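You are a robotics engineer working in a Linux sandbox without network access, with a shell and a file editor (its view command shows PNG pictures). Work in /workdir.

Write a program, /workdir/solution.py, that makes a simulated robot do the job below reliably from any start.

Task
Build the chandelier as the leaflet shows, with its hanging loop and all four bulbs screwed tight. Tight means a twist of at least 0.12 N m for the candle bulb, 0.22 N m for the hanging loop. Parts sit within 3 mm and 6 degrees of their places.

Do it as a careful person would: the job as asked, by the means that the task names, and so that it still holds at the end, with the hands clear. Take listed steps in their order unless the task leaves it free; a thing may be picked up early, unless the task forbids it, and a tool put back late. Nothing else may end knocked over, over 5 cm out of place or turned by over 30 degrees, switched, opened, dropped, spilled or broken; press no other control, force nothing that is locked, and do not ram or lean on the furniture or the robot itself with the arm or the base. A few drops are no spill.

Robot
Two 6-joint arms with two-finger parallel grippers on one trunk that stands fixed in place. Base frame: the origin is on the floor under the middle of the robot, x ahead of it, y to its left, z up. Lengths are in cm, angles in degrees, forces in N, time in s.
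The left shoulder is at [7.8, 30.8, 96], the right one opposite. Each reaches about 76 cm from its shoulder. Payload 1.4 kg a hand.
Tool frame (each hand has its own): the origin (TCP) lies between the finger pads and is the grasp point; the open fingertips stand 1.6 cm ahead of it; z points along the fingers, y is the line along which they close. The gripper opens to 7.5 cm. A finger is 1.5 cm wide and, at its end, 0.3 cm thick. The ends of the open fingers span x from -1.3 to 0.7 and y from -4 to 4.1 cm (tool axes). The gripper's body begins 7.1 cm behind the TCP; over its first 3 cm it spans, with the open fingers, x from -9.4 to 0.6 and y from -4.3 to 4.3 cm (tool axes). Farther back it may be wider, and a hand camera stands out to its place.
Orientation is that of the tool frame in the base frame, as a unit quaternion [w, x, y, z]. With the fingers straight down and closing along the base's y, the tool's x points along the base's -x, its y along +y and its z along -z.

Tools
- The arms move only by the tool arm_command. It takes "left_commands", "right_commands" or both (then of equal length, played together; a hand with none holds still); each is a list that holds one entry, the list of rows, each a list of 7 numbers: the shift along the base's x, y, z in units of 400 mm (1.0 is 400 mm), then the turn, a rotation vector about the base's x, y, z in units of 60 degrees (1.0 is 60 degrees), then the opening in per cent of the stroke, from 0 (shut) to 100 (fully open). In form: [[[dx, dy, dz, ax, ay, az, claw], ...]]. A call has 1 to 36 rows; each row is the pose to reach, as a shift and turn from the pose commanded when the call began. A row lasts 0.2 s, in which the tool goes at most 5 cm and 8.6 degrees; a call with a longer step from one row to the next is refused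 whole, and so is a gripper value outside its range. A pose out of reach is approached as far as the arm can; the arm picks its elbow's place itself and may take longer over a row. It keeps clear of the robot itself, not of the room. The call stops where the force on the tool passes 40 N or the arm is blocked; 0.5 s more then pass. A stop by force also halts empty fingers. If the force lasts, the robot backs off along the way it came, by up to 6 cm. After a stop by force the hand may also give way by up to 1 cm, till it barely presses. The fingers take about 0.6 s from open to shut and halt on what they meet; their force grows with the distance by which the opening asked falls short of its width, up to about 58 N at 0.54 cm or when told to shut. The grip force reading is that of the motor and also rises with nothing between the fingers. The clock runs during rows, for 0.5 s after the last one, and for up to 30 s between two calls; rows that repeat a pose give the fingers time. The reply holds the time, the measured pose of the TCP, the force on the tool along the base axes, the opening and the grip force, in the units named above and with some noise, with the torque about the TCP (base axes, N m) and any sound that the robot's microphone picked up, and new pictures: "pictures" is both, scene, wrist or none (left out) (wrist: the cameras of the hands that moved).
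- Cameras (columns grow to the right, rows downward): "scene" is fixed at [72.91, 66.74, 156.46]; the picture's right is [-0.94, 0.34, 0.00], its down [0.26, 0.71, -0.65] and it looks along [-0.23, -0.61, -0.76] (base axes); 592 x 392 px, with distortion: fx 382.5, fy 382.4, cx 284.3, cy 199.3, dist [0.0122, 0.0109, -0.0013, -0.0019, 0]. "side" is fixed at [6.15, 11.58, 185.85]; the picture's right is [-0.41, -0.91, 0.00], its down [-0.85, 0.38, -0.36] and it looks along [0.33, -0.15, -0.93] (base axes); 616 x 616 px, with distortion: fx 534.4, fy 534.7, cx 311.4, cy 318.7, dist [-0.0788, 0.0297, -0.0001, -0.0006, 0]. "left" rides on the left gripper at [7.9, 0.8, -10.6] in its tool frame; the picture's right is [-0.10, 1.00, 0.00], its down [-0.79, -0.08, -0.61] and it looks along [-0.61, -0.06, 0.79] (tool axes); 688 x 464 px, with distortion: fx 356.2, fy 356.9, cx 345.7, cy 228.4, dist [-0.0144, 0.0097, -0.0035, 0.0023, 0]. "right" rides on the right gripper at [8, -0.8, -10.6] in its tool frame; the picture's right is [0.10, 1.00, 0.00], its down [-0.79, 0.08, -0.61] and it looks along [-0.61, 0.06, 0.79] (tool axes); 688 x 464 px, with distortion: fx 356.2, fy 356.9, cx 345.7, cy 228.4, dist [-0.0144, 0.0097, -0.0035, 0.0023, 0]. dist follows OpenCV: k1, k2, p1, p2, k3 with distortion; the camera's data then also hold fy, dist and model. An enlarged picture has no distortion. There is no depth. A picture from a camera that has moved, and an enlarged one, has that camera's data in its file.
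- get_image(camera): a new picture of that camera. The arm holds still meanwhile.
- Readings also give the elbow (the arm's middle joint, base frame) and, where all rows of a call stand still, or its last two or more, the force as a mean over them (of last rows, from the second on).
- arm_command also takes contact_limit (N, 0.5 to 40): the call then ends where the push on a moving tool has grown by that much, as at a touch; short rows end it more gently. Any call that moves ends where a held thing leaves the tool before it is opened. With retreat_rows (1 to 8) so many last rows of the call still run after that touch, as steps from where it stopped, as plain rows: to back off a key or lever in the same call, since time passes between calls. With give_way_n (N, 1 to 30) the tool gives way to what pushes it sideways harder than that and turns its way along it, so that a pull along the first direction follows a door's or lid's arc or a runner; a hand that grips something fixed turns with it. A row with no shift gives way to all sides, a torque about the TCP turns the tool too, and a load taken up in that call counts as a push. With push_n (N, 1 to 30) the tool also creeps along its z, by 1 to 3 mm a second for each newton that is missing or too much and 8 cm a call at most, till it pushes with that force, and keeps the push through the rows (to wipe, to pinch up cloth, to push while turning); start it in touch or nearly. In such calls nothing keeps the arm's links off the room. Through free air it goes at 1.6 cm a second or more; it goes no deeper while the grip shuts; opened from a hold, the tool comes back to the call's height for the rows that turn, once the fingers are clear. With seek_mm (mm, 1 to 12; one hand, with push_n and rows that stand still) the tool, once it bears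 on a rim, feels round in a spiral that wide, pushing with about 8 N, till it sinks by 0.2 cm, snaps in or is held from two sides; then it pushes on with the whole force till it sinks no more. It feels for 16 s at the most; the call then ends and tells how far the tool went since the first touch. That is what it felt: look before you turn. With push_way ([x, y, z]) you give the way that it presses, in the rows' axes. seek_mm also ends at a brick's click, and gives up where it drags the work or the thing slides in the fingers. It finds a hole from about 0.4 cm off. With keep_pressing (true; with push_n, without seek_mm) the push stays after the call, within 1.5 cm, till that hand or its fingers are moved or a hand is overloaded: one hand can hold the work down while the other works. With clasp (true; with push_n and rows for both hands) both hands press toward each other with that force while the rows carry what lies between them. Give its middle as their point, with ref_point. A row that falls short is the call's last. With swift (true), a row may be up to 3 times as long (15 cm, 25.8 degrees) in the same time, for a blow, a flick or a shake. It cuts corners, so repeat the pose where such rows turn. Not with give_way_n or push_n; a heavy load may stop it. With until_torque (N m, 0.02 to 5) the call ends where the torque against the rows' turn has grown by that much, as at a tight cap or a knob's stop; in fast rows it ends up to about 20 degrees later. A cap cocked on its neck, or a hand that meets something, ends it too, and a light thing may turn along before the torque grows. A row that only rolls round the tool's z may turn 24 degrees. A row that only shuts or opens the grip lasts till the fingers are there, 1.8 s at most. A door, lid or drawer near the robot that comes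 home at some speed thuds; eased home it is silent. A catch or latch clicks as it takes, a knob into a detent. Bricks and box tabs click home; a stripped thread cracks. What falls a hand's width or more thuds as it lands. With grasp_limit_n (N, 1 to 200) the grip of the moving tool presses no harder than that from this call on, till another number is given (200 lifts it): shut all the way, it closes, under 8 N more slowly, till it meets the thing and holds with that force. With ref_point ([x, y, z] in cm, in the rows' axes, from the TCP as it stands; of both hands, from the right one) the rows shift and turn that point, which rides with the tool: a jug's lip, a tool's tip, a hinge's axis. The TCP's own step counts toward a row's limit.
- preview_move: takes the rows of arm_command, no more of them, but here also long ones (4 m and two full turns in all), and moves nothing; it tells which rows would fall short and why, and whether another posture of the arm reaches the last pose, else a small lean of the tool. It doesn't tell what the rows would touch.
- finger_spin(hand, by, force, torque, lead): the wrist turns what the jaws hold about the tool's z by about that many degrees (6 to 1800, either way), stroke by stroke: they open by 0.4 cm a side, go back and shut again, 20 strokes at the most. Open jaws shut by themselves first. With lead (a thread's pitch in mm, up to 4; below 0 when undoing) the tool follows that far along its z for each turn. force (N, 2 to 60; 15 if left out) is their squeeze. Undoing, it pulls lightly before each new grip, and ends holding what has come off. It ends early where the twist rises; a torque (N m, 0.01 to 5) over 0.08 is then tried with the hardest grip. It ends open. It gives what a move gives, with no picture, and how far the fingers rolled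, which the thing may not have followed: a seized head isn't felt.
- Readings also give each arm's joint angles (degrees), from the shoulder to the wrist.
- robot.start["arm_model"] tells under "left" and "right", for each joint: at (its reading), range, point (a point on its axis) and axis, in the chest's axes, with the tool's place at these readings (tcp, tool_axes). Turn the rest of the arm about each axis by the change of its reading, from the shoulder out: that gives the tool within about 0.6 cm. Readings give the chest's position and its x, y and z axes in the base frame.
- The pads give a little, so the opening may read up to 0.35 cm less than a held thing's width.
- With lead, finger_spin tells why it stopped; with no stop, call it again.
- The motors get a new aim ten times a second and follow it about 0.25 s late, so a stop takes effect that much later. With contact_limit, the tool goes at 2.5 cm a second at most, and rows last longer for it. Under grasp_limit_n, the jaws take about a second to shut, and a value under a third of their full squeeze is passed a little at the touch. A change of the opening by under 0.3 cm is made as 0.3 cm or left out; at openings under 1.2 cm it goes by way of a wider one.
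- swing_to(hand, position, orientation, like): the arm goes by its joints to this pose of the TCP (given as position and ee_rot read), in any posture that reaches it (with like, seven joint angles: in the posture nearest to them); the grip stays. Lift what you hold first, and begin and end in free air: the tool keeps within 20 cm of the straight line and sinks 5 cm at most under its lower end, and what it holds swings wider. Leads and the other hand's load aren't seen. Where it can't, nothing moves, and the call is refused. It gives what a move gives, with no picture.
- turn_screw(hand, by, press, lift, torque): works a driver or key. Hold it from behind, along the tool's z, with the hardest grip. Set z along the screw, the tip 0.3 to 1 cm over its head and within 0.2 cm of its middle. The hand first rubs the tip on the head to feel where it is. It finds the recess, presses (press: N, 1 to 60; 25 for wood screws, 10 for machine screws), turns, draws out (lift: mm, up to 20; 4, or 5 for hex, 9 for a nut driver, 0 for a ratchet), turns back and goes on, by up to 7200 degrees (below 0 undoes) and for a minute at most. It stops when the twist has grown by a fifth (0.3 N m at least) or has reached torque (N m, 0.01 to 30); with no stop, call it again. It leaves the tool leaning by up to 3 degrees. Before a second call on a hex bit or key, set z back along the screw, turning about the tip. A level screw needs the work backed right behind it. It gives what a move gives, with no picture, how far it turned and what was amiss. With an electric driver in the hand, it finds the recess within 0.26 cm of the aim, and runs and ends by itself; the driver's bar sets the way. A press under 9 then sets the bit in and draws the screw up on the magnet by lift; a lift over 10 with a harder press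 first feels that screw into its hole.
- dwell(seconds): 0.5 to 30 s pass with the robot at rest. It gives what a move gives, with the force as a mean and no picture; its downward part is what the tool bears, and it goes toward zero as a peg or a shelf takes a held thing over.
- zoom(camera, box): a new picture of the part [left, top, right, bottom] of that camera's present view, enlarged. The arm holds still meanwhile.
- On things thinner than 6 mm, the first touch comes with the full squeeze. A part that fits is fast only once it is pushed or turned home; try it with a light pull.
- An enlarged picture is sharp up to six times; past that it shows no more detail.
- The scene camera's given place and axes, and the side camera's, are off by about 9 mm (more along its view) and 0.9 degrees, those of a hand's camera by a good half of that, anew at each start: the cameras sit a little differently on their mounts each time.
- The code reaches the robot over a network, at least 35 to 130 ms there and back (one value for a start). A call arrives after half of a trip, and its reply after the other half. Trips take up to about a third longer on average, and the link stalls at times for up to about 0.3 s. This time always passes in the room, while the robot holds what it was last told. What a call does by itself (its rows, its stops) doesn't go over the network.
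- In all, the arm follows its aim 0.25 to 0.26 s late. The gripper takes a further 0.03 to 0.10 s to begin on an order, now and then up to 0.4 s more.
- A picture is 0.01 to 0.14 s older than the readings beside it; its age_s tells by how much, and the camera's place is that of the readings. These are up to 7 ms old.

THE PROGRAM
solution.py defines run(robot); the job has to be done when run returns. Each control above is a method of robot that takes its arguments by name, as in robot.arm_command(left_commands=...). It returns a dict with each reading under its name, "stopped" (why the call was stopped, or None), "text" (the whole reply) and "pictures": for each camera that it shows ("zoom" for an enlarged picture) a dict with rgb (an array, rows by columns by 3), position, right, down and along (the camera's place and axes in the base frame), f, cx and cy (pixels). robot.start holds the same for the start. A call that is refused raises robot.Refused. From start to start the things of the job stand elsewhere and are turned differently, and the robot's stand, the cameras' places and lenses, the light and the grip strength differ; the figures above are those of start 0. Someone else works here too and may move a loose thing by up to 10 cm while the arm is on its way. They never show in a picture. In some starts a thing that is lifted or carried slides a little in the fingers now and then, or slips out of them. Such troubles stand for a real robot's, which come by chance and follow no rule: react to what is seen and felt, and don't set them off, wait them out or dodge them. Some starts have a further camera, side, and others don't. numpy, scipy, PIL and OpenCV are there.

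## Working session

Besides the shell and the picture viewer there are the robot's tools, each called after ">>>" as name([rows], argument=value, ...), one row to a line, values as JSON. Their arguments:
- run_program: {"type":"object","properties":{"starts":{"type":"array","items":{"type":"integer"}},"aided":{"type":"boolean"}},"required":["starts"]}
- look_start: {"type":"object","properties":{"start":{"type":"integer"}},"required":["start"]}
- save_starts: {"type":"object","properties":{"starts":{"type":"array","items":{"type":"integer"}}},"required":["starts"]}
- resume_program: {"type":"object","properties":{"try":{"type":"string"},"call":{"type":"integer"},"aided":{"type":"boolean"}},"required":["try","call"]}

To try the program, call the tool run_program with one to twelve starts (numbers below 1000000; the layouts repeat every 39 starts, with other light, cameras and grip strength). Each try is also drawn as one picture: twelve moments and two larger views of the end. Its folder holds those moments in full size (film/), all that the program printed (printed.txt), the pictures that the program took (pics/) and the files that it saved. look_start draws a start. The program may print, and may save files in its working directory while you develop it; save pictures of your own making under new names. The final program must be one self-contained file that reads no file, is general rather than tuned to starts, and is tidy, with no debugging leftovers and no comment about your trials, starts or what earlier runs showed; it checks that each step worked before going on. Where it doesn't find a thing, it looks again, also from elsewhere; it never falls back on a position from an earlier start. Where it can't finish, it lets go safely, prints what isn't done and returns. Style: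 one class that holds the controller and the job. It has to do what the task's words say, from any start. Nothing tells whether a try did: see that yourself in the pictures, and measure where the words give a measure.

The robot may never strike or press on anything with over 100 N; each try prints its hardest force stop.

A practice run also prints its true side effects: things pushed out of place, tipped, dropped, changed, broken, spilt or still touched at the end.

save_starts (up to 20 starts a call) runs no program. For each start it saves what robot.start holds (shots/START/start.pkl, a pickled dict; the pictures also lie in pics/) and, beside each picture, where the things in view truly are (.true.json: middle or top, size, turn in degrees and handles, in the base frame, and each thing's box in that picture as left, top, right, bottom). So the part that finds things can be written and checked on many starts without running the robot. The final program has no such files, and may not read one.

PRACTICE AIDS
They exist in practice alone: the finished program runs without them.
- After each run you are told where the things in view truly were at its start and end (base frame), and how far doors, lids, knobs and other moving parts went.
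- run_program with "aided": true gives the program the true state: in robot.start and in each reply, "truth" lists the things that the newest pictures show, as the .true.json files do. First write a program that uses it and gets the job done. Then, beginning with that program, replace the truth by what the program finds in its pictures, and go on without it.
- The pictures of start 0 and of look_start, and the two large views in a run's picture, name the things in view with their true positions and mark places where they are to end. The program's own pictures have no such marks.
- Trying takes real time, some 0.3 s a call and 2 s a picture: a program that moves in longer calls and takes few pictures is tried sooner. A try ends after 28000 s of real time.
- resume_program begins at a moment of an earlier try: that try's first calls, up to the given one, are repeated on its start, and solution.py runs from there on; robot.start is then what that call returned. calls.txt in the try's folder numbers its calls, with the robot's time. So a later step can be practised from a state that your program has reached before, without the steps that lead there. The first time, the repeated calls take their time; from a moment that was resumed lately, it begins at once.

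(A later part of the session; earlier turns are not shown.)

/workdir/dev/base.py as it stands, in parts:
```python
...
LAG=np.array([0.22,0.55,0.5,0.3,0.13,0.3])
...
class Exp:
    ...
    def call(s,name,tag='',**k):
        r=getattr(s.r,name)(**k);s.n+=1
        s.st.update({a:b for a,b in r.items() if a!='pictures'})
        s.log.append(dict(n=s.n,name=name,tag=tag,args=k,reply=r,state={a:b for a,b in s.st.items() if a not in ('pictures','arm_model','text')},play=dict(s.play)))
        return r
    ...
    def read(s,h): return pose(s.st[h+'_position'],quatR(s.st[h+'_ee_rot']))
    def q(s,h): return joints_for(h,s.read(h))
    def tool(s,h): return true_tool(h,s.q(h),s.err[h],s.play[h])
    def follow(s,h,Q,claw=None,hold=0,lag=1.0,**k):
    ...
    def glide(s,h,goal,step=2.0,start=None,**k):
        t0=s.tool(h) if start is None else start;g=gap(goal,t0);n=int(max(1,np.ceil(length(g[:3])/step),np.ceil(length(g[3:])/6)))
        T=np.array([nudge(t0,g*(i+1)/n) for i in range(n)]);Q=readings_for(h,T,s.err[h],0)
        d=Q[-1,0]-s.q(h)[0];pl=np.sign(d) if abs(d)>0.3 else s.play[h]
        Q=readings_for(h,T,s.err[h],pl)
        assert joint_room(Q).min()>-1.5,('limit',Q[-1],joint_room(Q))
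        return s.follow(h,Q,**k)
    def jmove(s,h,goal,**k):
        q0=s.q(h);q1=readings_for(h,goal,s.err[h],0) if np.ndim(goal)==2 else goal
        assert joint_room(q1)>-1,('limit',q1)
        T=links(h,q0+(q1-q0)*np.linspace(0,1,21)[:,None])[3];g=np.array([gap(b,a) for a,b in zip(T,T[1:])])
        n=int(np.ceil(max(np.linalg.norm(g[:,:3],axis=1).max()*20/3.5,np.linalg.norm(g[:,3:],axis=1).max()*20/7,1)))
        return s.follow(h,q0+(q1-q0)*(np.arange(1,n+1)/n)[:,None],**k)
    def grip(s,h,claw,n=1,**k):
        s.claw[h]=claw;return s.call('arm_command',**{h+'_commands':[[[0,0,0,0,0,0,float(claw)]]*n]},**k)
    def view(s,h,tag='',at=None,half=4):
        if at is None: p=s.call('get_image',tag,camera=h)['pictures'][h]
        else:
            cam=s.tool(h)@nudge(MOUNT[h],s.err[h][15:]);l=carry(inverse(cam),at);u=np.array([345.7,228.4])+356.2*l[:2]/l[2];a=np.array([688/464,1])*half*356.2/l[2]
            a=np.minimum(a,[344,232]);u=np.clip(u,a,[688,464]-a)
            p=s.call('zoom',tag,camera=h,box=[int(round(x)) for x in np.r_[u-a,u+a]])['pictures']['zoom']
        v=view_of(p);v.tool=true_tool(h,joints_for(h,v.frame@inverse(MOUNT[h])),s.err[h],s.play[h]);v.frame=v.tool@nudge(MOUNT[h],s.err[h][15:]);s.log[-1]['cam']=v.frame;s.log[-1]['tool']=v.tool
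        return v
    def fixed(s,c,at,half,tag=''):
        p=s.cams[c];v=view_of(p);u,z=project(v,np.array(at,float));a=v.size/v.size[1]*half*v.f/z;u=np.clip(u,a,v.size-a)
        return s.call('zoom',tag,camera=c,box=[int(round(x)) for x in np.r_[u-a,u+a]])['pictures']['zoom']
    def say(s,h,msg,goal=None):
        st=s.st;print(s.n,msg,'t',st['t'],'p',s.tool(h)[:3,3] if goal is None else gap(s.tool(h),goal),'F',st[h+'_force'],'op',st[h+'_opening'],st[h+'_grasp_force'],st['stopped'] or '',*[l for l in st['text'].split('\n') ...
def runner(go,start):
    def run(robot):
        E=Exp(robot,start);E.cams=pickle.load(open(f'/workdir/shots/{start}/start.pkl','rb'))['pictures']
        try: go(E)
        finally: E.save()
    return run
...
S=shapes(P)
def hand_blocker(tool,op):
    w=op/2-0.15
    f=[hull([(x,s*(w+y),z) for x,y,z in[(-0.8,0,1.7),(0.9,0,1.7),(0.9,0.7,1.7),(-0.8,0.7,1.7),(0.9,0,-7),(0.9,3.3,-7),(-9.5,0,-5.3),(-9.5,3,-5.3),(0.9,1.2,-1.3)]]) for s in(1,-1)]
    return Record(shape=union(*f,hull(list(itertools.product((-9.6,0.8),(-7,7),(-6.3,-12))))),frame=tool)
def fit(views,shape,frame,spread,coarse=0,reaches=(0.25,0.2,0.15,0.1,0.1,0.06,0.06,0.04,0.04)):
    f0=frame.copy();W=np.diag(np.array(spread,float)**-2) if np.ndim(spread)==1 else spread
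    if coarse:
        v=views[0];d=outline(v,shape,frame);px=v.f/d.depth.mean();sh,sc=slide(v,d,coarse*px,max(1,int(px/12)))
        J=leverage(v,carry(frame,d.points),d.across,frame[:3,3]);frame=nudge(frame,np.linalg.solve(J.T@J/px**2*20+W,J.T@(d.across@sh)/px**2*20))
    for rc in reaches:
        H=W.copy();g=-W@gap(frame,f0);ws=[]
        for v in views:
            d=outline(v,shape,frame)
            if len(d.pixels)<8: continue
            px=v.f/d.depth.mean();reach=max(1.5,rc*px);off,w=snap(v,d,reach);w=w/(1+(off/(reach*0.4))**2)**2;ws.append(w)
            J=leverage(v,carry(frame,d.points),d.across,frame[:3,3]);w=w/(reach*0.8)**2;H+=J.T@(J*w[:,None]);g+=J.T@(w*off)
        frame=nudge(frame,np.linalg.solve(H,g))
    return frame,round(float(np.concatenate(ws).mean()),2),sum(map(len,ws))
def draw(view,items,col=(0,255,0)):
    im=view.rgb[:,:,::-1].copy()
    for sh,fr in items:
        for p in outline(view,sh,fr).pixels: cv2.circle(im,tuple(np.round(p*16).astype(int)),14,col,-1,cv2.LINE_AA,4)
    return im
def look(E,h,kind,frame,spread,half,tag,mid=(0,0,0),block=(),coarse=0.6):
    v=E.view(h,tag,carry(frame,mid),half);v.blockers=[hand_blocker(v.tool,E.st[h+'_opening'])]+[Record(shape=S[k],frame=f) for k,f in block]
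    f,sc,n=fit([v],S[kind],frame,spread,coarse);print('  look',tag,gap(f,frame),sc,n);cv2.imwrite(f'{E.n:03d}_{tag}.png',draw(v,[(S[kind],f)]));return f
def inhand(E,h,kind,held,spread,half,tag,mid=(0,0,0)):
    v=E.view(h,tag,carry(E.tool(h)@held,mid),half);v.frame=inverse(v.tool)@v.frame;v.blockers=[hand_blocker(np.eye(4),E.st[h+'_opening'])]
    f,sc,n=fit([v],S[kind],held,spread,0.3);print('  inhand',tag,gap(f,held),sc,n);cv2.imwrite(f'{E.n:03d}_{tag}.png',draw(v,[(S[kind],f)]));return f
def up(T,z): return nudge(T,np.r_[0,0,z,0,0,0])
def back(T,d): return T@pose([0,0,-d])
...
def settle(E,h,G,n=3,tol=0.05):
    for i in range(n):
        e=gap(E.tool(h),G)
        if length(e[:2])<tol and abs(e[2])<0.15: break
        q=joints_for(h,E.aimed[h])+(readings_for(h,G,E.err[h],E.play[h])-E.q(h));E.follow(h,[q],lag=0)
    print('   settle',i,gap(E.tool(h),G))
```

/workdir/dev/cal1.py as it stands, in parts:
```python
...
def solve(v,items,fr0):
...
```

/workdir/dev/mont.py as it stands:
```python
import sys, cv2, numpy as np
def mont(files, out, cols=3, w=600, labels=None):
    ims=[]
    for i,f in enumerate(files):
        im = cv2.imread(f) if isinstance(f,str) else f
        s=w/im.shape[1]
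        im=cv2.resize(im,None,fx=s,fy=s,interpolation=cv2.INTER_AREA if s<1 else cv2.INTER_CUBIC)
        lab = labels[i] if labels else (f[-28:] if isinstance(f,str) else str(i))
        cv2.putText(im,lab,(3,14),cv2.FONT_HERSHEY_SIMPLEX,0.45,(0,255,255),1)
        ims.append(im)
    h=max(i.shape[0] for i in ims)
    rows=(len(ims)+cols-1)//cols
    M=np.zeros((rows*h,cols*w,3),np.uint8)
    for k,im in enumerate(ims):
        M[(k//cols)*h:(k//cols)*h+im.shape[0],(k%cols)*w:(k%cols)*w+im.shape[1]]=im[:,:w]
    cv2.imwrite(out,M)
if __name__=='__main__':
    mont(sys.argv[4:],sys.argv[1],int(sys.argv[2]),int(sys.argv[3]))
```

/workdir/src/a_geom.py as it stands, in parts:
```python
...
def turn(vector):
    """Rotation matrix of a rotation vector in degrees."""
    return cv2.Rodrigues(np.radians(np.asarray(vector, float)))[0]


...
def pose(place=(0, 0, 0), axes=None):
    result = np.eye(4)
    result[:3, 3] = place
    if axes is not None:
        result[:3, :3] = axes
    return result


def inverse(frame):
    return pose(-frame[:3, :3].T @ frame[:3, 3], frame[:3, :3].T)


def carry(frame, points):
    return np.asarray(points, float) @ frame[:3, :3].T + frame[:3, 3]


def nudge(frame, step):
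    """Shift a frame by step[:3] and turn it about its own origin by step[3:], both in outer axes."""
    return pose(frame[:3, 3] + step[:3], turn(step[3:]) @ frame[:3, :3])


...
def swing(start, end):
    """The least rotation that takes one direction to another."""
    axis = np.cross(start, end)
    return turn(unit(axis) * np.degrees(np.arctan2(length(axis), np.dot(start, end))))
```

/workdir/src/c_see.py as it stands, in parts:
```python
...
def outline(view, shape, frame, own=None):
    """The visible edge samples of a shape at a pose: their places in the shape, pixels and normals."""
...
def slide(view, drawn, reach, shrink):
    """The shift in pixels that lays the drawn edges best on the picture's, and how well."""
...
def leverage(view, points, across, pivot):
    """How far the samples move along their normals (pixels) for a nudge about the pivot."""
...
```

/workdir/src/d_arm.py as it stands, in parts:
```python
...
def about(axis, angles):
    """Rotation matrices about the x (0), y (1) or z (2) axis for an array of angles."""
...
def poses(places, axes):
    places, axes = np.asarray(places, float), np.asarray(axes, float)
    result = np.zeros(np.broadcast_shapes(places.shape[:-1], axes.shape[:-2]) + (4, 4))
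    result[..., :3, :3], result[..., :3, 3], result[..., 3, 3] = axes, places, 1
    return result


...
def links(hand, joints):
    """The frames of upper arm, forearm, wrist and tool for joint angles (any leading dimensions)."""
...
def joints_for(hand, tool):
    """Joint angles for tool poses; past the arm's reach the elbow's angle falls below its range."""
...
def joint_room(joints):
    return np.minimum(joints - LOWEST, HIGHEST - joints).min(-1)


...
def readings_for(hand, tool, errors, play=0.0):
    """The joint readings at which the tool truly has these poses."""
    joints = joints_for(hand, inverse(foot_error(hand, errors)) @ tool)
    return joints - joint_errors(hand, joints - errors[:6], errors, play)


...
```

View /workdir/dev/m1.png

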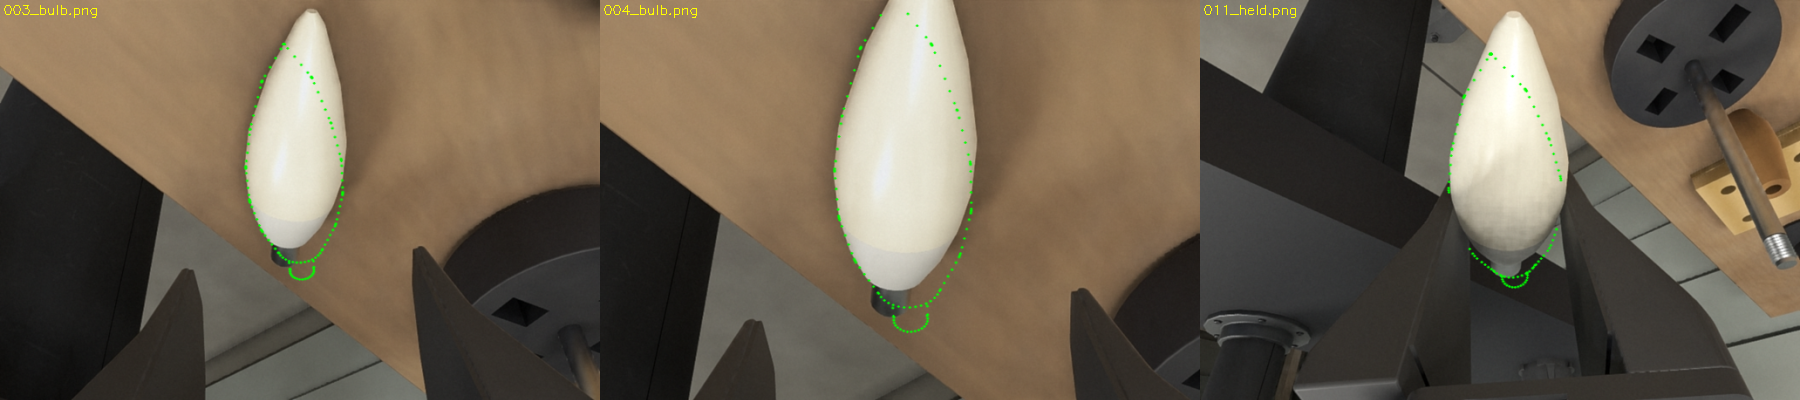

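```bash
cd /workdir/dev; python - <<'E'
s=open('base.py').read()
s=s.replace("""        v=views[0];d=outline(v,shape,frame);px=v.f/d.depth.mean();sh,sc=slide(v,d,coarse*px,max(1,int(px/12)))
        J=leverage(v,carry(frame,d.points),d.across,frame[:3,3]);frame=nudge(frame,np.linalg.solve(J.T@J/px**2*20+W,J.T@(d.across@sh)/px**2*20))
""","""        v=views[0];best=None
        for tv in turns:
            fr=frame@pose(mid)@pose(axes=frame[:3,:3].T@turn(tv)@frame[:3,:3])@pose(-np.array(mid,float))
            d=outline(v,shape,fr);px=v.f/d.depth.mean();sh,sc=slide(v,d,coarse*px,max(1,int(px/8)))
            J=leverage(v,carry(fr,d.points),d.across,fr[:3,3])[:,:3];fr=nudge(fr,np.r_[np.linalg.solve(J.T@J/px**2*20+W[:3,:3],J.T@(d.across@sh)/px**2*20),0,0,0])
            if best is None or sc>best[0]: best=(sc,fr)
        frame=f0=best[1]
""").replace("coarse=0,reaches","coarse=0,turns=[(0,0,0)],mid=(0,0,0),reaches")
s=s.replace("block=(),coarse=0.6):","block=(),coarse=0.6,turns=[(0,0,0)]):").replace("frame,spread,coarse);print","frame,spread,coarse,turns,mid);print")
s=s.replace("half,tag,mid=(0,0,0)):\n    v=E.view(h,tag,carry(E.tool","half,tag,mid=(0,0,0),coarse=0.3,turns=[(0,0,0)]):\n    v=E.view(h,tag,carry(E.tool").replace("held,spread,0.3)","held,spread,coarse,turns,mid)")
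open('base.py','w').write(s)
E
cat > e8.py <<'E'
import sys; sys.path.insert(0,'/workdir/dev')
from base import *
def go(E):
    h='left';K='bulb';E.claw[h]=0
    d=np.array([np.sin(np.radians(70)),0,-np.cos(np.radians(70))]);held=pose(-3.3*d+[0,0,0.3],swing(Z,d))
    held=inhand(E,h,K,held,[.5,.05,.3,2,5,3],7,'held',(0,0,4.5),1.5,[(0,a,b) for a in(-6,0,6) for b in(-6,0,6)])
    held=inhand(E,h,K,held,[.5,.05,.3,2,5,3],7,'held',(0,0,4.5));print(held)
    A=pose([49.1,15.95,74.6],turn(Z*90))
    def goals(A,held,ys):
        top=carry(A,[9.6,0,12.2]);return poses(top,about(2,ys))@inverse(held)
    ys=np.arange(0,360,5.);G=goals(A,held,ys);m=np.minimum(joint_room(joints_for(h,G)),joint_room(joints_for(h,poses([0,0,5],np.eye(3))@G)));y=ys[m.argmax()];print(y,m.max(),joints_for(h,G[m.argmax()]))
    goal=lambda A,held:goals(A,held,y)
    E.jmove(h,up(goal(A,held),12));E.glide(h,up(goal(A,held),5))
    A=look(E,h,'chandelier arm',A,[1,1,0.05,0.05,0.05,3],4,'arm',(9.6,0,10),[(K,E.tool(h)@held)])
    held=inhand(E,h,K,held,[.3,.1,.3,2,5,3],6,'held',(0,0,4.5))
    G=goal(A,held);E.glide(h,up(G,1.0),0.7);settle(E,h,up(G,0.5));E.view(h,'over',carry(A,[9.6,0,12.2]),2.5)
    for k in range(4):
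        E.follow(h,[joints_for(h,up(E.aimed[h],-d)) for d in (.2,.4,.6)],lag=0);E.say(h,'down',G)
    E.view(h,'in',carry(A,[9.6,0,12.2]),2.5);E.fixed('scene',carry(A,[9.6,0,14]),7)
run=runner(go,0)
E
cp e8.py ../solution.py
```

```text
(no output)
```

>>> resume_program(try="011_start0", call=10)

```text
start 0: the program ran to its end; ended at 29 s after 17 calls; force stops 0; side effects: lamp bulb1 is still touched; picture: runs/012_start0/film.png
truly, at the start (base frame, cm): chandelier hub middle [36.3, -8.4, 83.2], turned 24.0 degrees; chandelier arm middle [33.5, 20.9, 80.7], turned 90.0 degrees; candle cup middle [61.3, 13.6, 74.8], turned -15.0 degrees; candle sleeve middle [68.5, -33.2, 76.6], turned -89.0 degrees; chandelier arm middle [38.7, 20.9, 80.7], turned 90.0 degrees; candle cup middle [48.0, 45.9, 74.8], turned 95.0 degrees; candle sleeve middle [51.6, -29.0, 76.6], turned -50.0 degrees; chandelier arm middle [43.9, 20.9, 80.7], turned 90.0 degrees; candle cup middle [66.3, -0.5, 74.8], turned 49.0 degrees; candle sleeve middle [36.9, -58.6, 76.6], turned -65.0 degrees; chandelier arm middle [49.1, 20.9, 80.7], turned 90.0 degrees; candle cup middle [43.8, 4.5, 74.8], turned -42.0 degrees; candle sleeve middle [58.5, -37.4, 76.6], turned 82.0 degrees; hub cover middle [36.7, -43.9, 75.5], turned -35.0 degrees; oak column middle [36.8, -19.1, 77.9], turned 99.0 degrees; brass collar middle [60.1, -22.1, 74.8], turned 79.0 degrees
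truly, at the end (base frame, cm): chandelier hub middle [36.3, -8.4, 83.2], turned 24.0 degrees; chandelier arm middle [33.5, 20.9, 80.7], turned 90.0 degrees; candle cup middle [61.3, 13.6, 74.8], turned -15.0 degrees; candle sleeve middle [68.5, -33.2, 76.6], turned -89.0 degrees; chandelier arm middle [38.7, 20.9, 80.7], turned 90.0 degrees; candle cup middle [48.0, 45.9, 74.8], turned 95.0 degrees; candle sleeve middle [51.6, -29.0, 76.6], turned -50.0 degrees; chandelier arm middle [43.9, 20.9, 80.7], turned 90.0 degrees; candle cup middle [66.3, -0.5, 74.8], turned 49.0 degrees; candle sleeve middle [36.9, -58.6, 76.6], turned -65.0 degrees; chandelier arm middle [49.2, 20.9, 80.7], turned 88.0 degrees; candle cup middle [43.8, 4.5, 74.8], turned -42.0 degrees; candle sleeve middle [58.5, -37.4, 76.6], turned 82.0 degrees; hub cover middle [36.7, -43.9, 75.5], turned -35.0 degrees; oak column middle [36.8, -19.1, 77.9], turned 99.0 degrees; brass collar middle [60.1, -22.1, 74.8], turned 79.0 degrees
  inhand held [-0.07 -0.38 -0.27  0.07 -6.5   6.56] 0.43 128
  inhand held [-0.   -0.02 -0.01  0.02 -0.08  0.2 ] 0.46 128
[[-0.23 -0.12  0.97 -3.17]
 [-0.03  0.99  0.11 -0.4 ]
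 [-0.97 -0.   -0.23  1.16]
 [ 0.    0.    0.    1.  ]]
245.0 12.295641698313602 [ 29.65  54.76  84.03  61.04 165.7  -62.92]
  look arm [0.03 0.63 0.02 0.   0.01 0.  ] 0.34 199
  inhand held [ 0.02 -0.03  0.01  0.04  0.18  0.36] 0.45 128
   settle 2 [ 0.07  0.   -0.27  0.21  0.1   0.09]
12 down t 25.8 p [ 0.15 -0.02  0.13 -0.07 -0.38 -0.03] F [-0.4, -0.5, 0.9] op 3.17 15.9 
13 down t 27.0 p [ 0.15 -0.06 -0.32  0.05 -0.39  0.08] F [0.4, -0.6, 2.0] op 3.17 15.6 
14 down t 28.1 p [ 0.17 -0.07 -0.36  0.24 -0.57 -0.02] F [-1.3, 0.3, 3.8] op 3.17 16.0 
15 down t 29.3 p [ 0.31 -0.12 -0.43  1.23 -0.65 -0.54] F [-2.3, 1.0, 4.4] op 3.17 16.4
```

```bash
cd /workdir/runs/012_start0; python ../../dev/mont.py ../../dev/m1.png 3 600 0*.png $(ls pics/*.png | tail -3)
```

```text
(no output)
```

View /workdir/dev/m1.png

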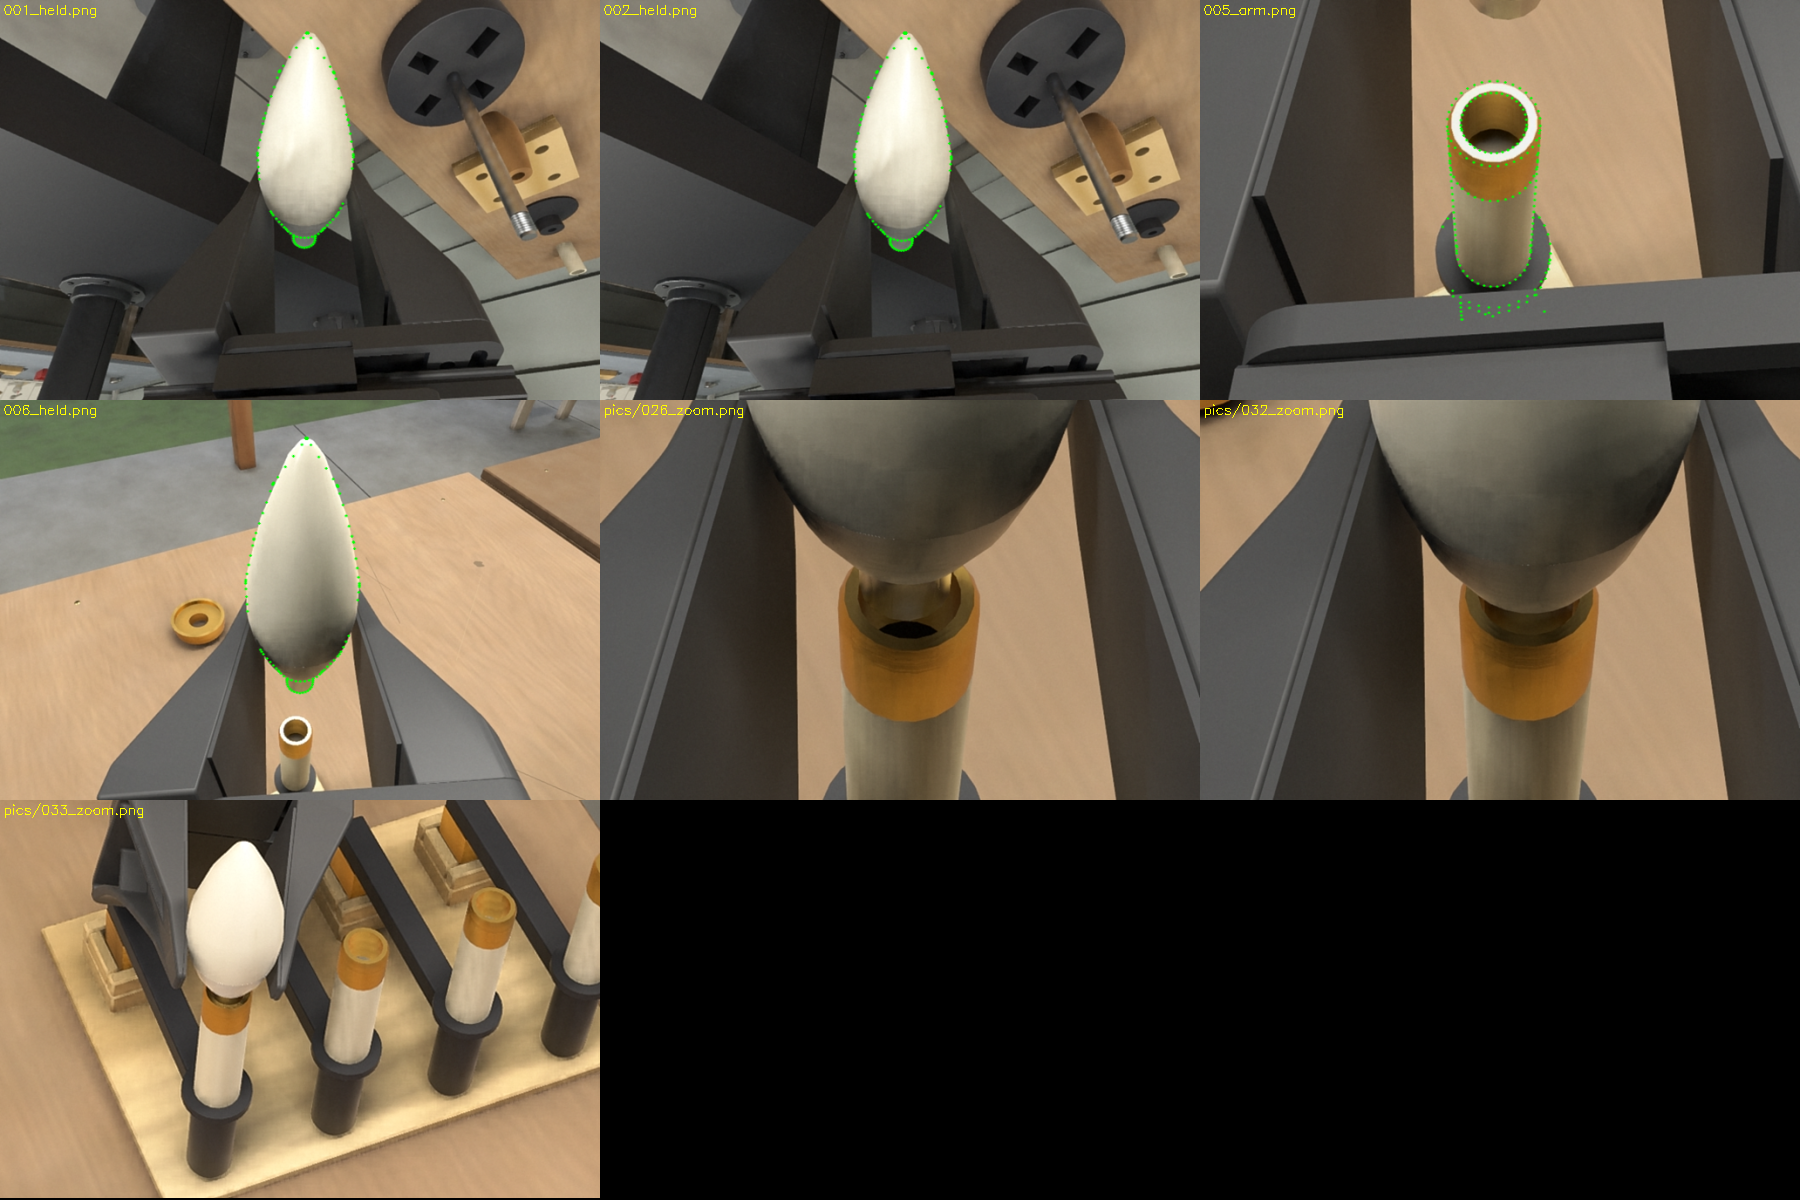

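```bash
cd /workdir/dev; tail -4 ../runs/012_start0/calls.txt; cat > e9.py <<'E'
import sys; sys.path.insert(0,'/workdir/dev')
from base import *
def go(E):
    h='left';K='bulb';E.claw[h]=0
    E.follow(h,[joints_for(h,up(E.aimed[h],d)) for d in (.4,.8,1.2)],lag=0);E.say(h,'eased');E.aimed[h]=E.read(h)
    at=[49.3,25.5,89]
    E.grip(h,70);E.say(h,'open');E.fixed('scene',at,7)
    E.glide(h,back(E.tool(h),6));E.fixed('scene',at,7)
    E.glide(h,up(E.tool(h),10));E.jmove(h,pose([42,25.5,103],aim(0,20)))
    E.jmove(h,pose([47.5,25.5,97],aim(0,8)))
    B=look(E,h,K,pose([49.3,25.5,86.3]),[.2,.2,.3,4,4,.1],6,'stand',(0,0,4),coarse=1)
    A=look(E,h,'chandelier arm',pose([49.1,15.95,74.6],turn(Z*89)),[1,1,0.05,0.05,0.05,3],6,'arm',(9.6,0,8),[(K,B)])
    top=carry(A,[9.6,0,12.2]);print('top',top,B[:3,3],B[:3,2])
    G=pose([*top[:2],B[2,3]+4.6],aim(0));E.glide(h,up(G,2.5));E.glide(h,G,1);settle(E,h,G)
    E.grip(h,0,grasp_limit_n=15);E.say(h,'shut',G);E.fixed('scene',at,7)
    for k in range(3):
        E.call('finger_spin',hand=h,by=360,force=15,torque=0.2,lead=2);E.say(h,'spun',G);E.fixed('scene',at,7)
run=runner(go,0)
E
cp e9.py ../solution.py
```

```text
24 28.1 s arm_command
25 29.3 s arm_command
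26 29.3 s zoom
27 29.4 s zoom
```

>>> resume_program(try="012_start0", call=25)

```text
start 0: the program crashed; ended at 33 s after 5 calls; force stops 0; side effects: none; picture: runs/013_start0/film.png
truly, at the start (base frame, cm): chandelier hub middle [36.3, -8.4, 83.2], turned 24.0 degrees; chandelier arm middle [33.5, 20.9, 80.7], turned 90.0 degrees; candle cup middle [61.3, 13.6, 74.8], turned -15.0 degrees; candle sleeve middle [68.5, -33.2, 76.6], turned -89.0 degrees; chandelier arm middle [38.7, 20.9, 80.7], turned 90.0 degrees; candle cup middle [48.0, 45.9, 74.8], turned 95.0 degrees; candle sleeve middle [51.6, -29.0, 76.6], turned -50.0 degrees; chandelier arm middle [43.9, 20.9, 80.7], turned 90.0 degrees; candle cup middle [66.3, -0.5, 74.8], turned 49.0 degrees; candle sleeve middle [36.9, -58.6, 76.6], turned -65.0 degrees; chandelier arm middle [49.1, 20.9, 80.7], turned 90.0 degrees; candle cup middle [43.8, 4.5, 74.8], turned -42.0 degrees; candle sleeve middle [58.5, -37.4, 76.6], turned 82.0 degrees; hub cover middle [36.7, -43.9, 75.5], turned -35.0 degrees; oak column middle [36.8, -19.1, 77.9], turned 99.0 degrees; brass collar middle [60.1, -22.1, 74.8], turned 79.0 degrees
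truly, at the end (base frame, cm): chandelier hub middle [36.3, -8.4, 83.2], turned 24.0 degrees; chandelier arm middle [33.5, 20.9, 80.7], turned 90.0 degrees; candle cup middle [61.3, 13.6, 74.8], turned -15.0 degrees; candle sleeve middle [68.5, -33.2, 76.6], turned -89.0 degrees; chandelier arm middle [38.7, 20.9, 80.7], turned 90.0 degrees; candle cup middle [48.0, 45.9, 74.8], turned 95.0 degrees; candle sleeve middle [51.6, -29.0, 76.6], turned -50.0 degrees; chandelier arm middle [43.9, 20.9, 80.7], turned 90.0 degrees; candle cup middle [66.3, -0.5, 74.8], turned 49.0 degrees; candle sleeve middle [36.9, -58.6, 76.6], turned -65.0 degrees; chandelier arm middle [49.2, 20.9, 80.7], turned 88.0 degrees; candle cup middle [43.8, 4.5, 74.8], turned -42.0 degrees; candle sleeve middle [58.5, -37.4, 76.6], turned 82.0 degrees; hub cover middle [36.7, -43.9, 75.5], turned -35.0 degrees; oak column middle [36.8, -19.1, 77.9], turned 99.0 degrees; brass collar middle [60.1, -22.1, 74.8], turned 79.0 degrees
1 eased t 30.4 p [49.33 25.83 89.85] F [0.9, -1.1, 0.5] op 3.17 16.3 
2 open t 31.4 p [49.14 25.92 89.67] F [-0.7, 0.7, 1.1] op 5.27 0.0 
Traceback (most recent call last):
  File "/workdir/dev/base.py", line 67, in run
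    try: go(E)
         ~~^^^
  File "solution.py", line 9, in go
    E.glide(h,up(E.tool(h),10));E.jmove(h,pose([42,25.5,103],aim(0,20)))
    ~~~~~~~^^^^^^^^^^^^^^^^^^^^
  File "/workdir/dev/base.py", line 41, in glide
    assert joint_room(Q).min()>-1.5,('limit',Q[-1],joint_room(Q))
           ^^^^^^^^^^^^^^^^^^^^^^^^
AssertionError: ('limit', array([ 37.89,  50.42,  69.55,  99.2 , 160.57, -42.4 ]), array([  1.14,  -1.67,  -4.66,  -7.84, -11.2 ]))
```

```bash
cd /workdir/dev; python - <<'E'
s=open('e9.py').read()
s=s.replace("E.glide(h,up(E.tool(h),10));E.jmove(h,pose([42,25.5,103],aim(0,20)))","q=E.q(h);q[1]-=15;q[2]-=10;E.jmove(h,q);E.jmove(h,pose([42,25.5,103],aim(0,20)))")
open('e9.py','w').write(s)
E
cp e9.py ../solution.py
```

```text
(no output)
```

>>> resume_program(try="012_start0", call=25)

```text
start 0: the program ran to its end; ended at 154 s after 21 calls; force stops 0; side effects: lamp bulb1 is still touched; picture: runs/014_start0/film.png
truly, at the start (base frame, cm): chandelier hub middle [36.3, -8.4, 83.2], turned 24.0 degrees; chandelier arm middle [33.5, 20.9, 80.7], turned 90.0 degrees; candle cup middle [61.3, 13.6, 74.8], turned -15.0 degrees; candle sleeve middle [68.5, -33.2, 76.6], turned -89.0 degrees; chandelier arm middle [38.7, 20.9, 80.7], turned 90.0 degrees; candle cup middle [48.0, 45.9, 74.8], turned 95.0 degrees; candle sleeve middle [51.6, -29.0, 76.6], turned -50.0 degrees; chandelier arm middle [43.9, 20.9, 80.7], turned 90.0 degrees; candle cup middle [66.3, -0.5, 74.8], turned 49.0 degrees; candle sleeve middle [36.9, -58.6, 76.6], turned -65.0 degrees; chandelier arm middle [49.1, 20.9, 80.7], turned 90.0 degrees; candle cup middle [43.8, 4.5, 74.8], turned -42.0 degrees; candle sleeve middle [58.5, -37.4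, 76.6], turned 82.0 degrees; hub cover middle [36.7, -43.9, 75.5], turned -35.0 degrees; oak column middle [36.8, -19.1, 77.9], turned 99.0 degrees; brass collar middle [60.1, -22.1, 74.8], turned 79.0 degrees
truly, at the end (base frame, cm): chandelier hub middle [36.3, -8.4, 83.2], turned 24.0 degrees; chandelier arm middle [33.5, 20.9, 80.7], turned 90.0 degrees; candle cup middle [61.3, 13.6, 74.8], turned -15.0 degrees; candle sleeve middle [68.5, -33.2, 76.6], turned -89.0 degrees; chandelier arm middle [38.7, 20.9, 80.7], turned 90.0 degrees; candle cup middle [48.0, 45.9, 74.8], turned 95.0 degrees; candle sleeve middle [51.6, -29.0, 76.6], turned -50.0 degrees; chandelier arm middle [43.9, 20.9, 80.7], turned 90.0 degrees; candle cup middle [66.3, -0.5, 74.8], turned 49.0 degrees; candle sleeve middle [36.9, -58.6, 76.6], turned -65.0 degrees; chandelier arm middle [49.5, 21.2, 81.1], turned 74.0 degrees; candle cup middle [43.8, 4.5, 74.8], turned -42.0 degrees; candle sleeve middle [58.5, -37.4, 76.6], turned 82.0 degrees; hub cover middle [36.7, -43.9, 75.5], turned -35.0 degrees; oak column middle [36.8, -19.1, 77.9], turned 99.0 degrees; brass collar middle [60.1, -22.1, 74.8], turned 79.0 degrees
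1 eased t 30.4 p [49.33 25.83 89.85] F [0.9, -1.2, 0.4] op 3.17 16.3 
2 open t 31.4 p [49.14 25.92 89.67] F [-0.7, 0.7, 1.1] op 5.27 0.0 
  look stand [-0.06  0.21 -0.17 -0.19  0.84 -0.  ] 0.3 139
  look arm [-0.14  0.14 -0.   -0.03 -0.01 -0.61] 0.5 274
top [49.22 25.7  86.79] [49.24 25.71 86.13] [0.01 0.   1.  ]
   settle 1 [ 0.04 -0.    0.14 -0.16 -0.79  0.04]
14 shut t 44.7 p [ 0.07 -0.04  0.15 -0.28 -0.9  -0.08] F [-5.2, 0.9, -0.5] op 3.25 14.6 
16 spun t 75.5 p [  -0.57   -0.21   -1.2    -1.01    1.12 -127.17] F [1.7, 0.1, -0.7] op 3.05 13.7 the arm has no room for the strokes fingers rolled: 103.0 strokes: 5 stopped: the arm has no room for the strokes
18 spun t 136.3 p [  -0.37   -0.39   -2.73   -0.27    1.99 -127.7 ] F [1.6, -0.6, 2.1] op 7.49 0.0  fingers rolled: 3.0 strokes: 3
20 spun t 154.1 p [  -1.37   -0.36   -3.34   -1.91    3.29 -127.77] F [2.3, -0.1, 1.4] op 3.84 0.0 the grip shut on nothing fingers rolled: 1.0 strokes: 1 stopped: the grip shut on nothing
```

```bash
cd /workdir/runs/014_start0; ls pics/*.png; python ../../dev/mont.py ../../dev/m1.png 4 480 0*.png $(ls pics/*.png | sed -n '1,2p;5,8p') $(ls film/*.png | sed -n '3,6p')
```

```text
pics/036_zoom.png
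pics/038_zoom.png
pics/044_zoom.png
pics/045_zoom.png
pics/051_zoom.png
pics/054_zoom.png
pics/057_zoom.png
pics/060_zoom.png
```

View /workdir/dev/m1.png

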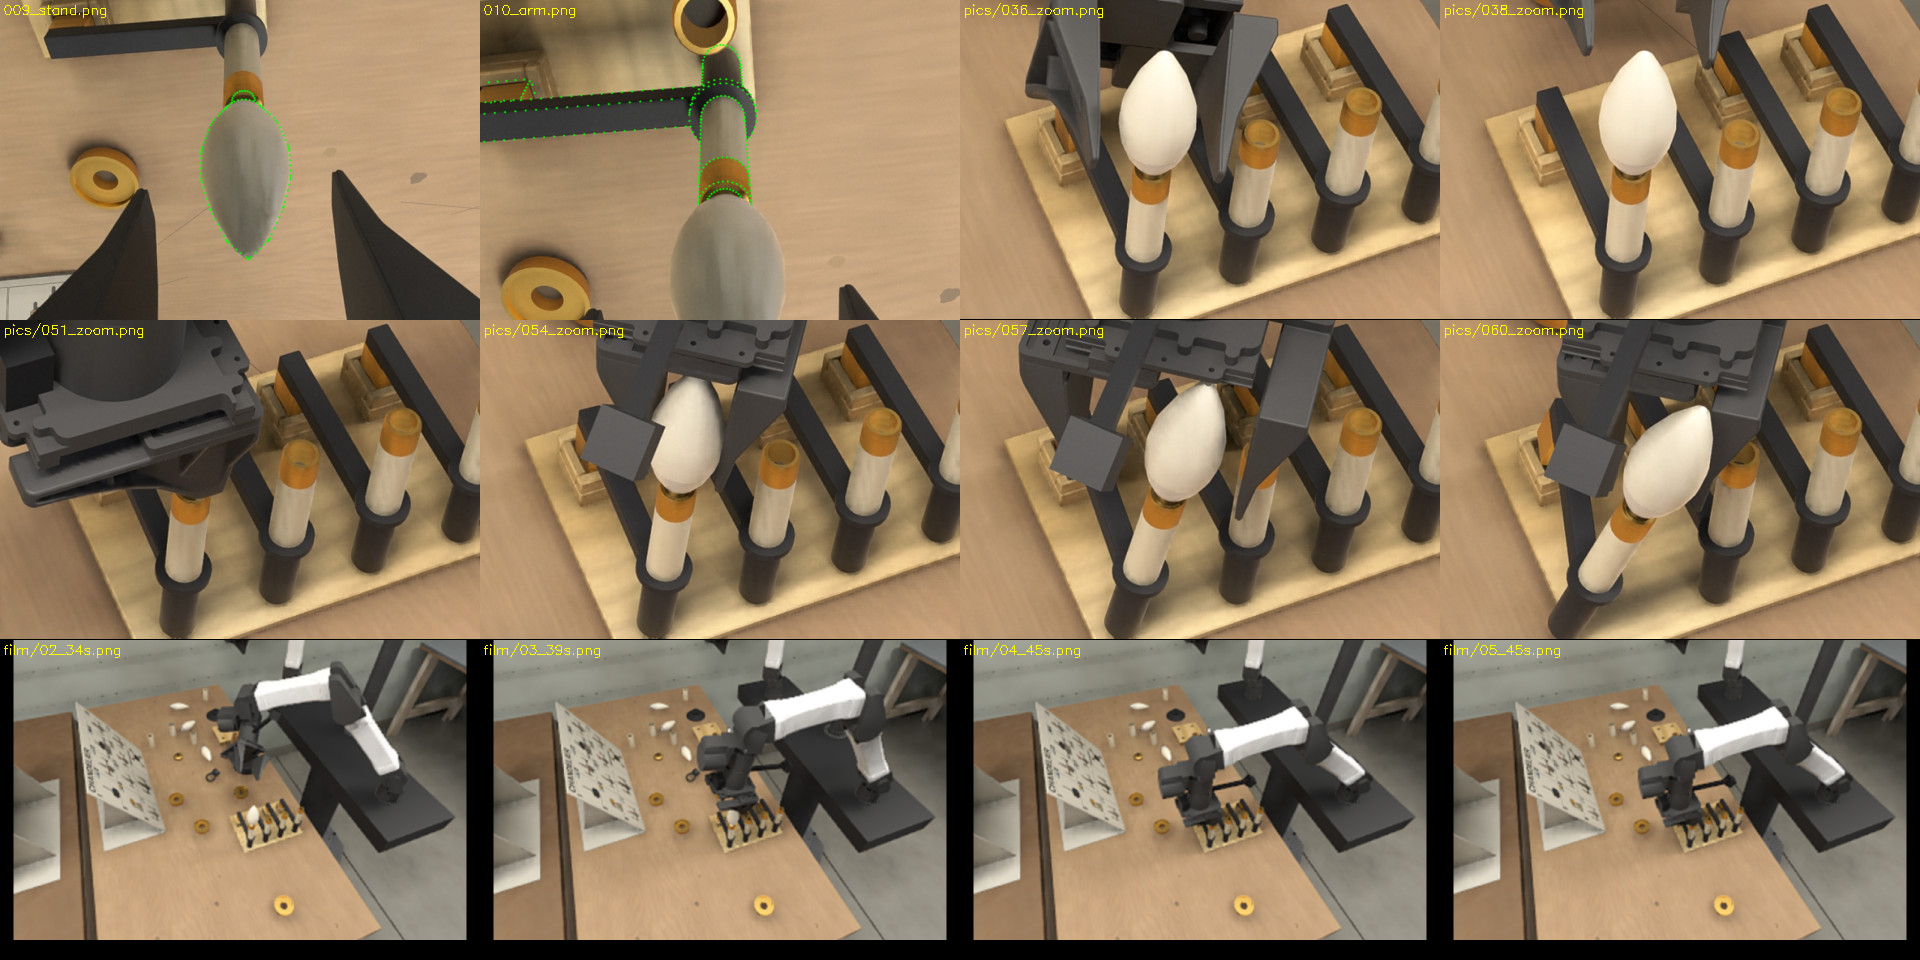

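```bash
cd /workdir/dev; sed -n 36,41p ../runs/014_start0/calls.txt; cat >> base.py <<'E'
def tau6(E,h):
    R=E.read(h)[:3,:3];F=np.array(E.st[h+'_force']);M=np.array(E.st[h+'_torque']);return round(float((M+np.cross(R@HAND/100,F))@-R[:,2]),3)
E
cat > e10.py <<'E'
import sys; sys.path.insert(0,'/workdir/dev')
from base import *
def go(E):
    h='left';K='bulb';c=np.array([49.22,25.7,90.6]);E.claw[h]=100
    T=lambda y:pose(c,aim(y));B=pose([49.22,25.7,86.13])
    E.aimed[h]=links(h,E.q(h)+LAG*[0,1,1,-1,0,0])[3]
    E.grip(h,65);yaw=0
    for k in range(8):
        E.glide(h,T(80));settle(E,h,T(80),2)
        B=look(E,h,K,B,[.05,.05,.3,1,1,.1],5.5,'stand',(0,0,4),coarse=0.3);print('bulb',B[:3,3])
        c[:2]=B[:2,3]
        E.grip(h,0,grasp_limit_n=8);out=[];prev=T(80)
        for y in np.arange(50,-101,-30):
            E.glide(h,T(y),start=prev);prev=T(y);out.append((tau6(E,h),E.st[h+'_torque'][2],*gap(E.tool(h),T(y))[[0,1,2,5]].round(2).tolist()))
        print(k,*out,sep='\n  ');E.say(h,'end')
        E.grip(h,65)
    E.fixed('scene',[49.3,25.5,89],7)
run=runner(go,0)
E
cp e10.py ../solution.py
```

```text
36 40.6 s arm_command
37 41.7 s arm_command
38 42.5 s arm_command
39 44.7 s arm_command
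40 44.7 s zoom
41 75.5 s finger_spin
```

>>> resume_program(try="014_start0", call=38)

```text
start 0: the program crashed; ended at 81 s after 24 calls; force stops 0; side effects: none; picture: runs/015_start0/film.png
truly, at the start (base frame, cm): chandelier hub middle [36.3, -8.4, 83.2], turned 24.0 degrees; chandelier arm middle [33.5, 20.9, 80.7], turned 90.0 degrees; candle cup middle [61.3, 13.6, 74.8], turned -15.0 degrees; candle sleeve middle [68.5, -33.2, 76.6], turned -89.0 degrees; chandelier arm middle [38.7, 20.9, 80.7], turned 90.0 degrees; candle cup middle [48.0, 45.9, 74.8], turned 95.0 degrees; candle sleeve middle [51.6, -29.0, 76.6], turned -50.0 degrees; chandelier arm middle [43.9, 20.9, 80.7], turned 90.0 degrees; candle cup middle [66.3, -0.5, 74.8], turned 49.0 degrees; candle sleeve middle [36.9, -58.6, 76.6], turned -65.0 degrees; chandelier arm middle [49.1, 20.9, 80.7], turned 90.0 degrees; candle cup middle [43.8, 4.5, 74.8], turned -42.0 degrees; candle sleeve middle [58.5, -37.4, 76.6], turned 82.0 degrees; hub cover middle [36.7, -43.9, 75.5], turned -35.0 degrees; oak column middle [36.8, -19.1, 77.9], turned 99.0 degrees; brass collar middle [60.1, -22.1, 74.8], turned 79.0 degrees
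truly, at the end (base frame, cm): chandelier hub middle [36.3, -8.4, 83.2], turned 24.0 degrees; chandelier arm middle [33.5, 20.9, 80.7], turned 90.0 degrees; candle cup middle [61.3, 13.6, 74.8], turned -15.0 degrees; candle sleeve middle [68.5, -33.2, 76.6], turned -89.0 degrees; chandelier arm middle [38.7, 20.9, 80.7], turned 90.0 degrees; candle cup middle [48.0, 45.9, 74.8], turned 95.0 degrees; candle sleeve middle [51.6, -29.0, 76.6], turned -50.0 degrees; chandelier arm middle [43.9, 20.9, 80.7], turned 90.0 degrees; candle cup middle [66.3, -0.5, 74.8], turned 49.0 degrees; candle sleeve middle [36.9, -58.6, 76.6], turned -65.0 degrees; chandelier arm middle [49.3, 20.8, 80.7], turned 87.0 degrees; candle cup middle [43.8, 4.5, 74.8], turned -42.0 degrees; candle sleeve middle [58.5, -37.4, 76.6], turned 82.0 degrees; hub cover middle [36.7, -43.9, 75.5], turned -35.0 degrees; oak column middle [36.8, -19.1, 77.9], turned 99.0 degrees; brass collar middle [60.1, -22.1, 74.8], turned 79.0 degrees
   settle 1 [-0.03 -0.02 -0.03  0.21  0.01  0.21]
  look stand [-0.18  0.03  0.13 -0.54 -0.14 -0.  ] 0.41 135
bulb [49.04 25.73 86.26]
0
  (0.04, 0.09, 0.36, -0.12, 0.06, 0.44)
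  (0.072, 0.08, 0.37, -0.21, 0.06, 0.27)
  (0.075, 0.09, 0.42, -0.23, -0.03, 0.26)
  (0.052, 0.1, 0.34, -0.12, -0.12, 0.46)
  (-0.055, 0.1, 0.41, -0.13, -0.13, 0.42)
  (0.156, 0.12, 0.33, -0.15, -0.17, 0.27)
11 end t 59.4 p [49.37 25.59 90.43] F [-0.9, 0.0, -0.3] op 3.2 6.8 
   settle 1 [ 0.07  0.05 -0.   -0.05 -0.05  0.38]
  look stand [ 0.29 -0.09  0.06  0.81  0.39  0.  ] 0.3 133
bulb [49.33 25.64 86.32]
1
  (-0.251, 0.11, 0.17, 0.03, -0.09, 0.28)
  (-0.146, 0.07, 0.27, -0.04, -0.11, 0.38)
  (0.165, 0.13, 0.32, 0.02, -0.1, 0.49)
  (-0.144, 0.1, 0.53, -0.0, -0.12, 0.04)
  (-0.323, 0.1, 0.52, -0.09, -0.14, 0.1)
  (-0.292, 0.1, 0.38, -0.22, -0.14, -0.05)
23 end t 79.9 p [49.71 25.42 90.46] F [8.5, -2.7, -0.4] op 3.19 10.9 
Traceback (most recent call last):
  File "/workdir/dev/base.py", line 67, in run
    try: go(E)
         ~~^^^
  File "solution.py", line 9, in go
    E.glide(h,T(80));settle(E,h,T(80),2)
    ~~~~~~~^^^^^^^^^
  File "/workdir/dev/base.py", line 41, in glide
    assert joint_room(Q).min()>-1.5,('limit',Q[-1],joint_room(Q))
           ^^^^^^^^^^^^^^^^^^^^^^^^
AssertionError: ('limit', array([ 0.64, 37.76, 71.58, 68.13, 90.68, 77.91]), array([ 21.53,  15.59,   9.45,   3.23,  -3.05,  -9.39, -15.8 , -22.27, -28.79, -35.36, -41.97, -48.61, -55.28, -61.96, -55.35, -48.67, -42.01, -35.37, -28.76, -22.2 ,
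       -15.69,  -9.24,  -2.84,   3.49,   9.76,  15.96,  21.92,  21.26,  20.58,  19.87]))
```

```bash
cd /workdir/dev; cat > e10.py <<'E'
import sys; sys.path.insert(0,'/workdir/dev')
from base import *
def go(E):
    h='left';K='bulb';c=np.array([49.22,25.7,90.6]);E.claw[h]=100
    T=lambda y:pose(c,aim(y));B=pose([49.22,25.7,86.13]);A=pose([49.1,15.95,74.6],turn(Z*89))
    E.aimed[h]=links(h,E.q(h)+LAG*[0,1,1,-1,0,0])[3]
    def spin(a,b,**k): 
        n=int(np.ceil(abs(a-b)/7.5));return E.follow(h,readings_for(h,poses(c,aim(np.linspace(a,b,n+1)[1:])),E.err[h]),**k)
    E.grip(h,65);yaw=0
    for k in range(9):
        spin(yaw,80);settle(E,h,T(80),2)
        v=E.view(h,'b',[*c[:2],87],6);v.blockers=[hand_blocker(v.tool,4.9),Record(shape=S[K],frame=B)]
        A,s1,_=fit([v],S['chandelier arm'],A,[1,1,0.01,.5,.5,2],0.4);v.blockers.pop();top=carry(A,[9.6,0,12.2])
        B,s2,_=fit([v],S[K],pose(top+A[:3,2]*(B[2,3]-86.8),A[:3,:3]),[.003,.003,.5,.01,.01,.01],0.3);print('depth',top[2]-B[2,3],top,s1,s2);cv2.imwrite(f'{E.n:03d}.png',draw(v,[(S[K],B),(S['chandelier arm'],A)]))
        c[:2]=B[:2,3]
        E.grip(h,0,grasp_limit_n=8);out=[];prev=80
        for y in np.arange(35,-101,-45):
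            spin(prev,y);prev=y;out.append((E.st[h+'_torque'][2],*gap(E.tool(h),T(y))[[0,1,2,5]].round(2).tolist()))
        print(k,*out,E.st[h+'_grasp_force'],E.st['stopped'],[l for l in E.st['text'].split('\n') if 'sound' in l or 'heard' in l]);yaw=prev
        E.grip(h,65)
        if out[-1][0]>0.2: break
    E.fixed('scene',[49.3,25.5,89],7)
run=runner(go,0)
E
cp e10.py ../solution.py
```

```text
(no output)
```

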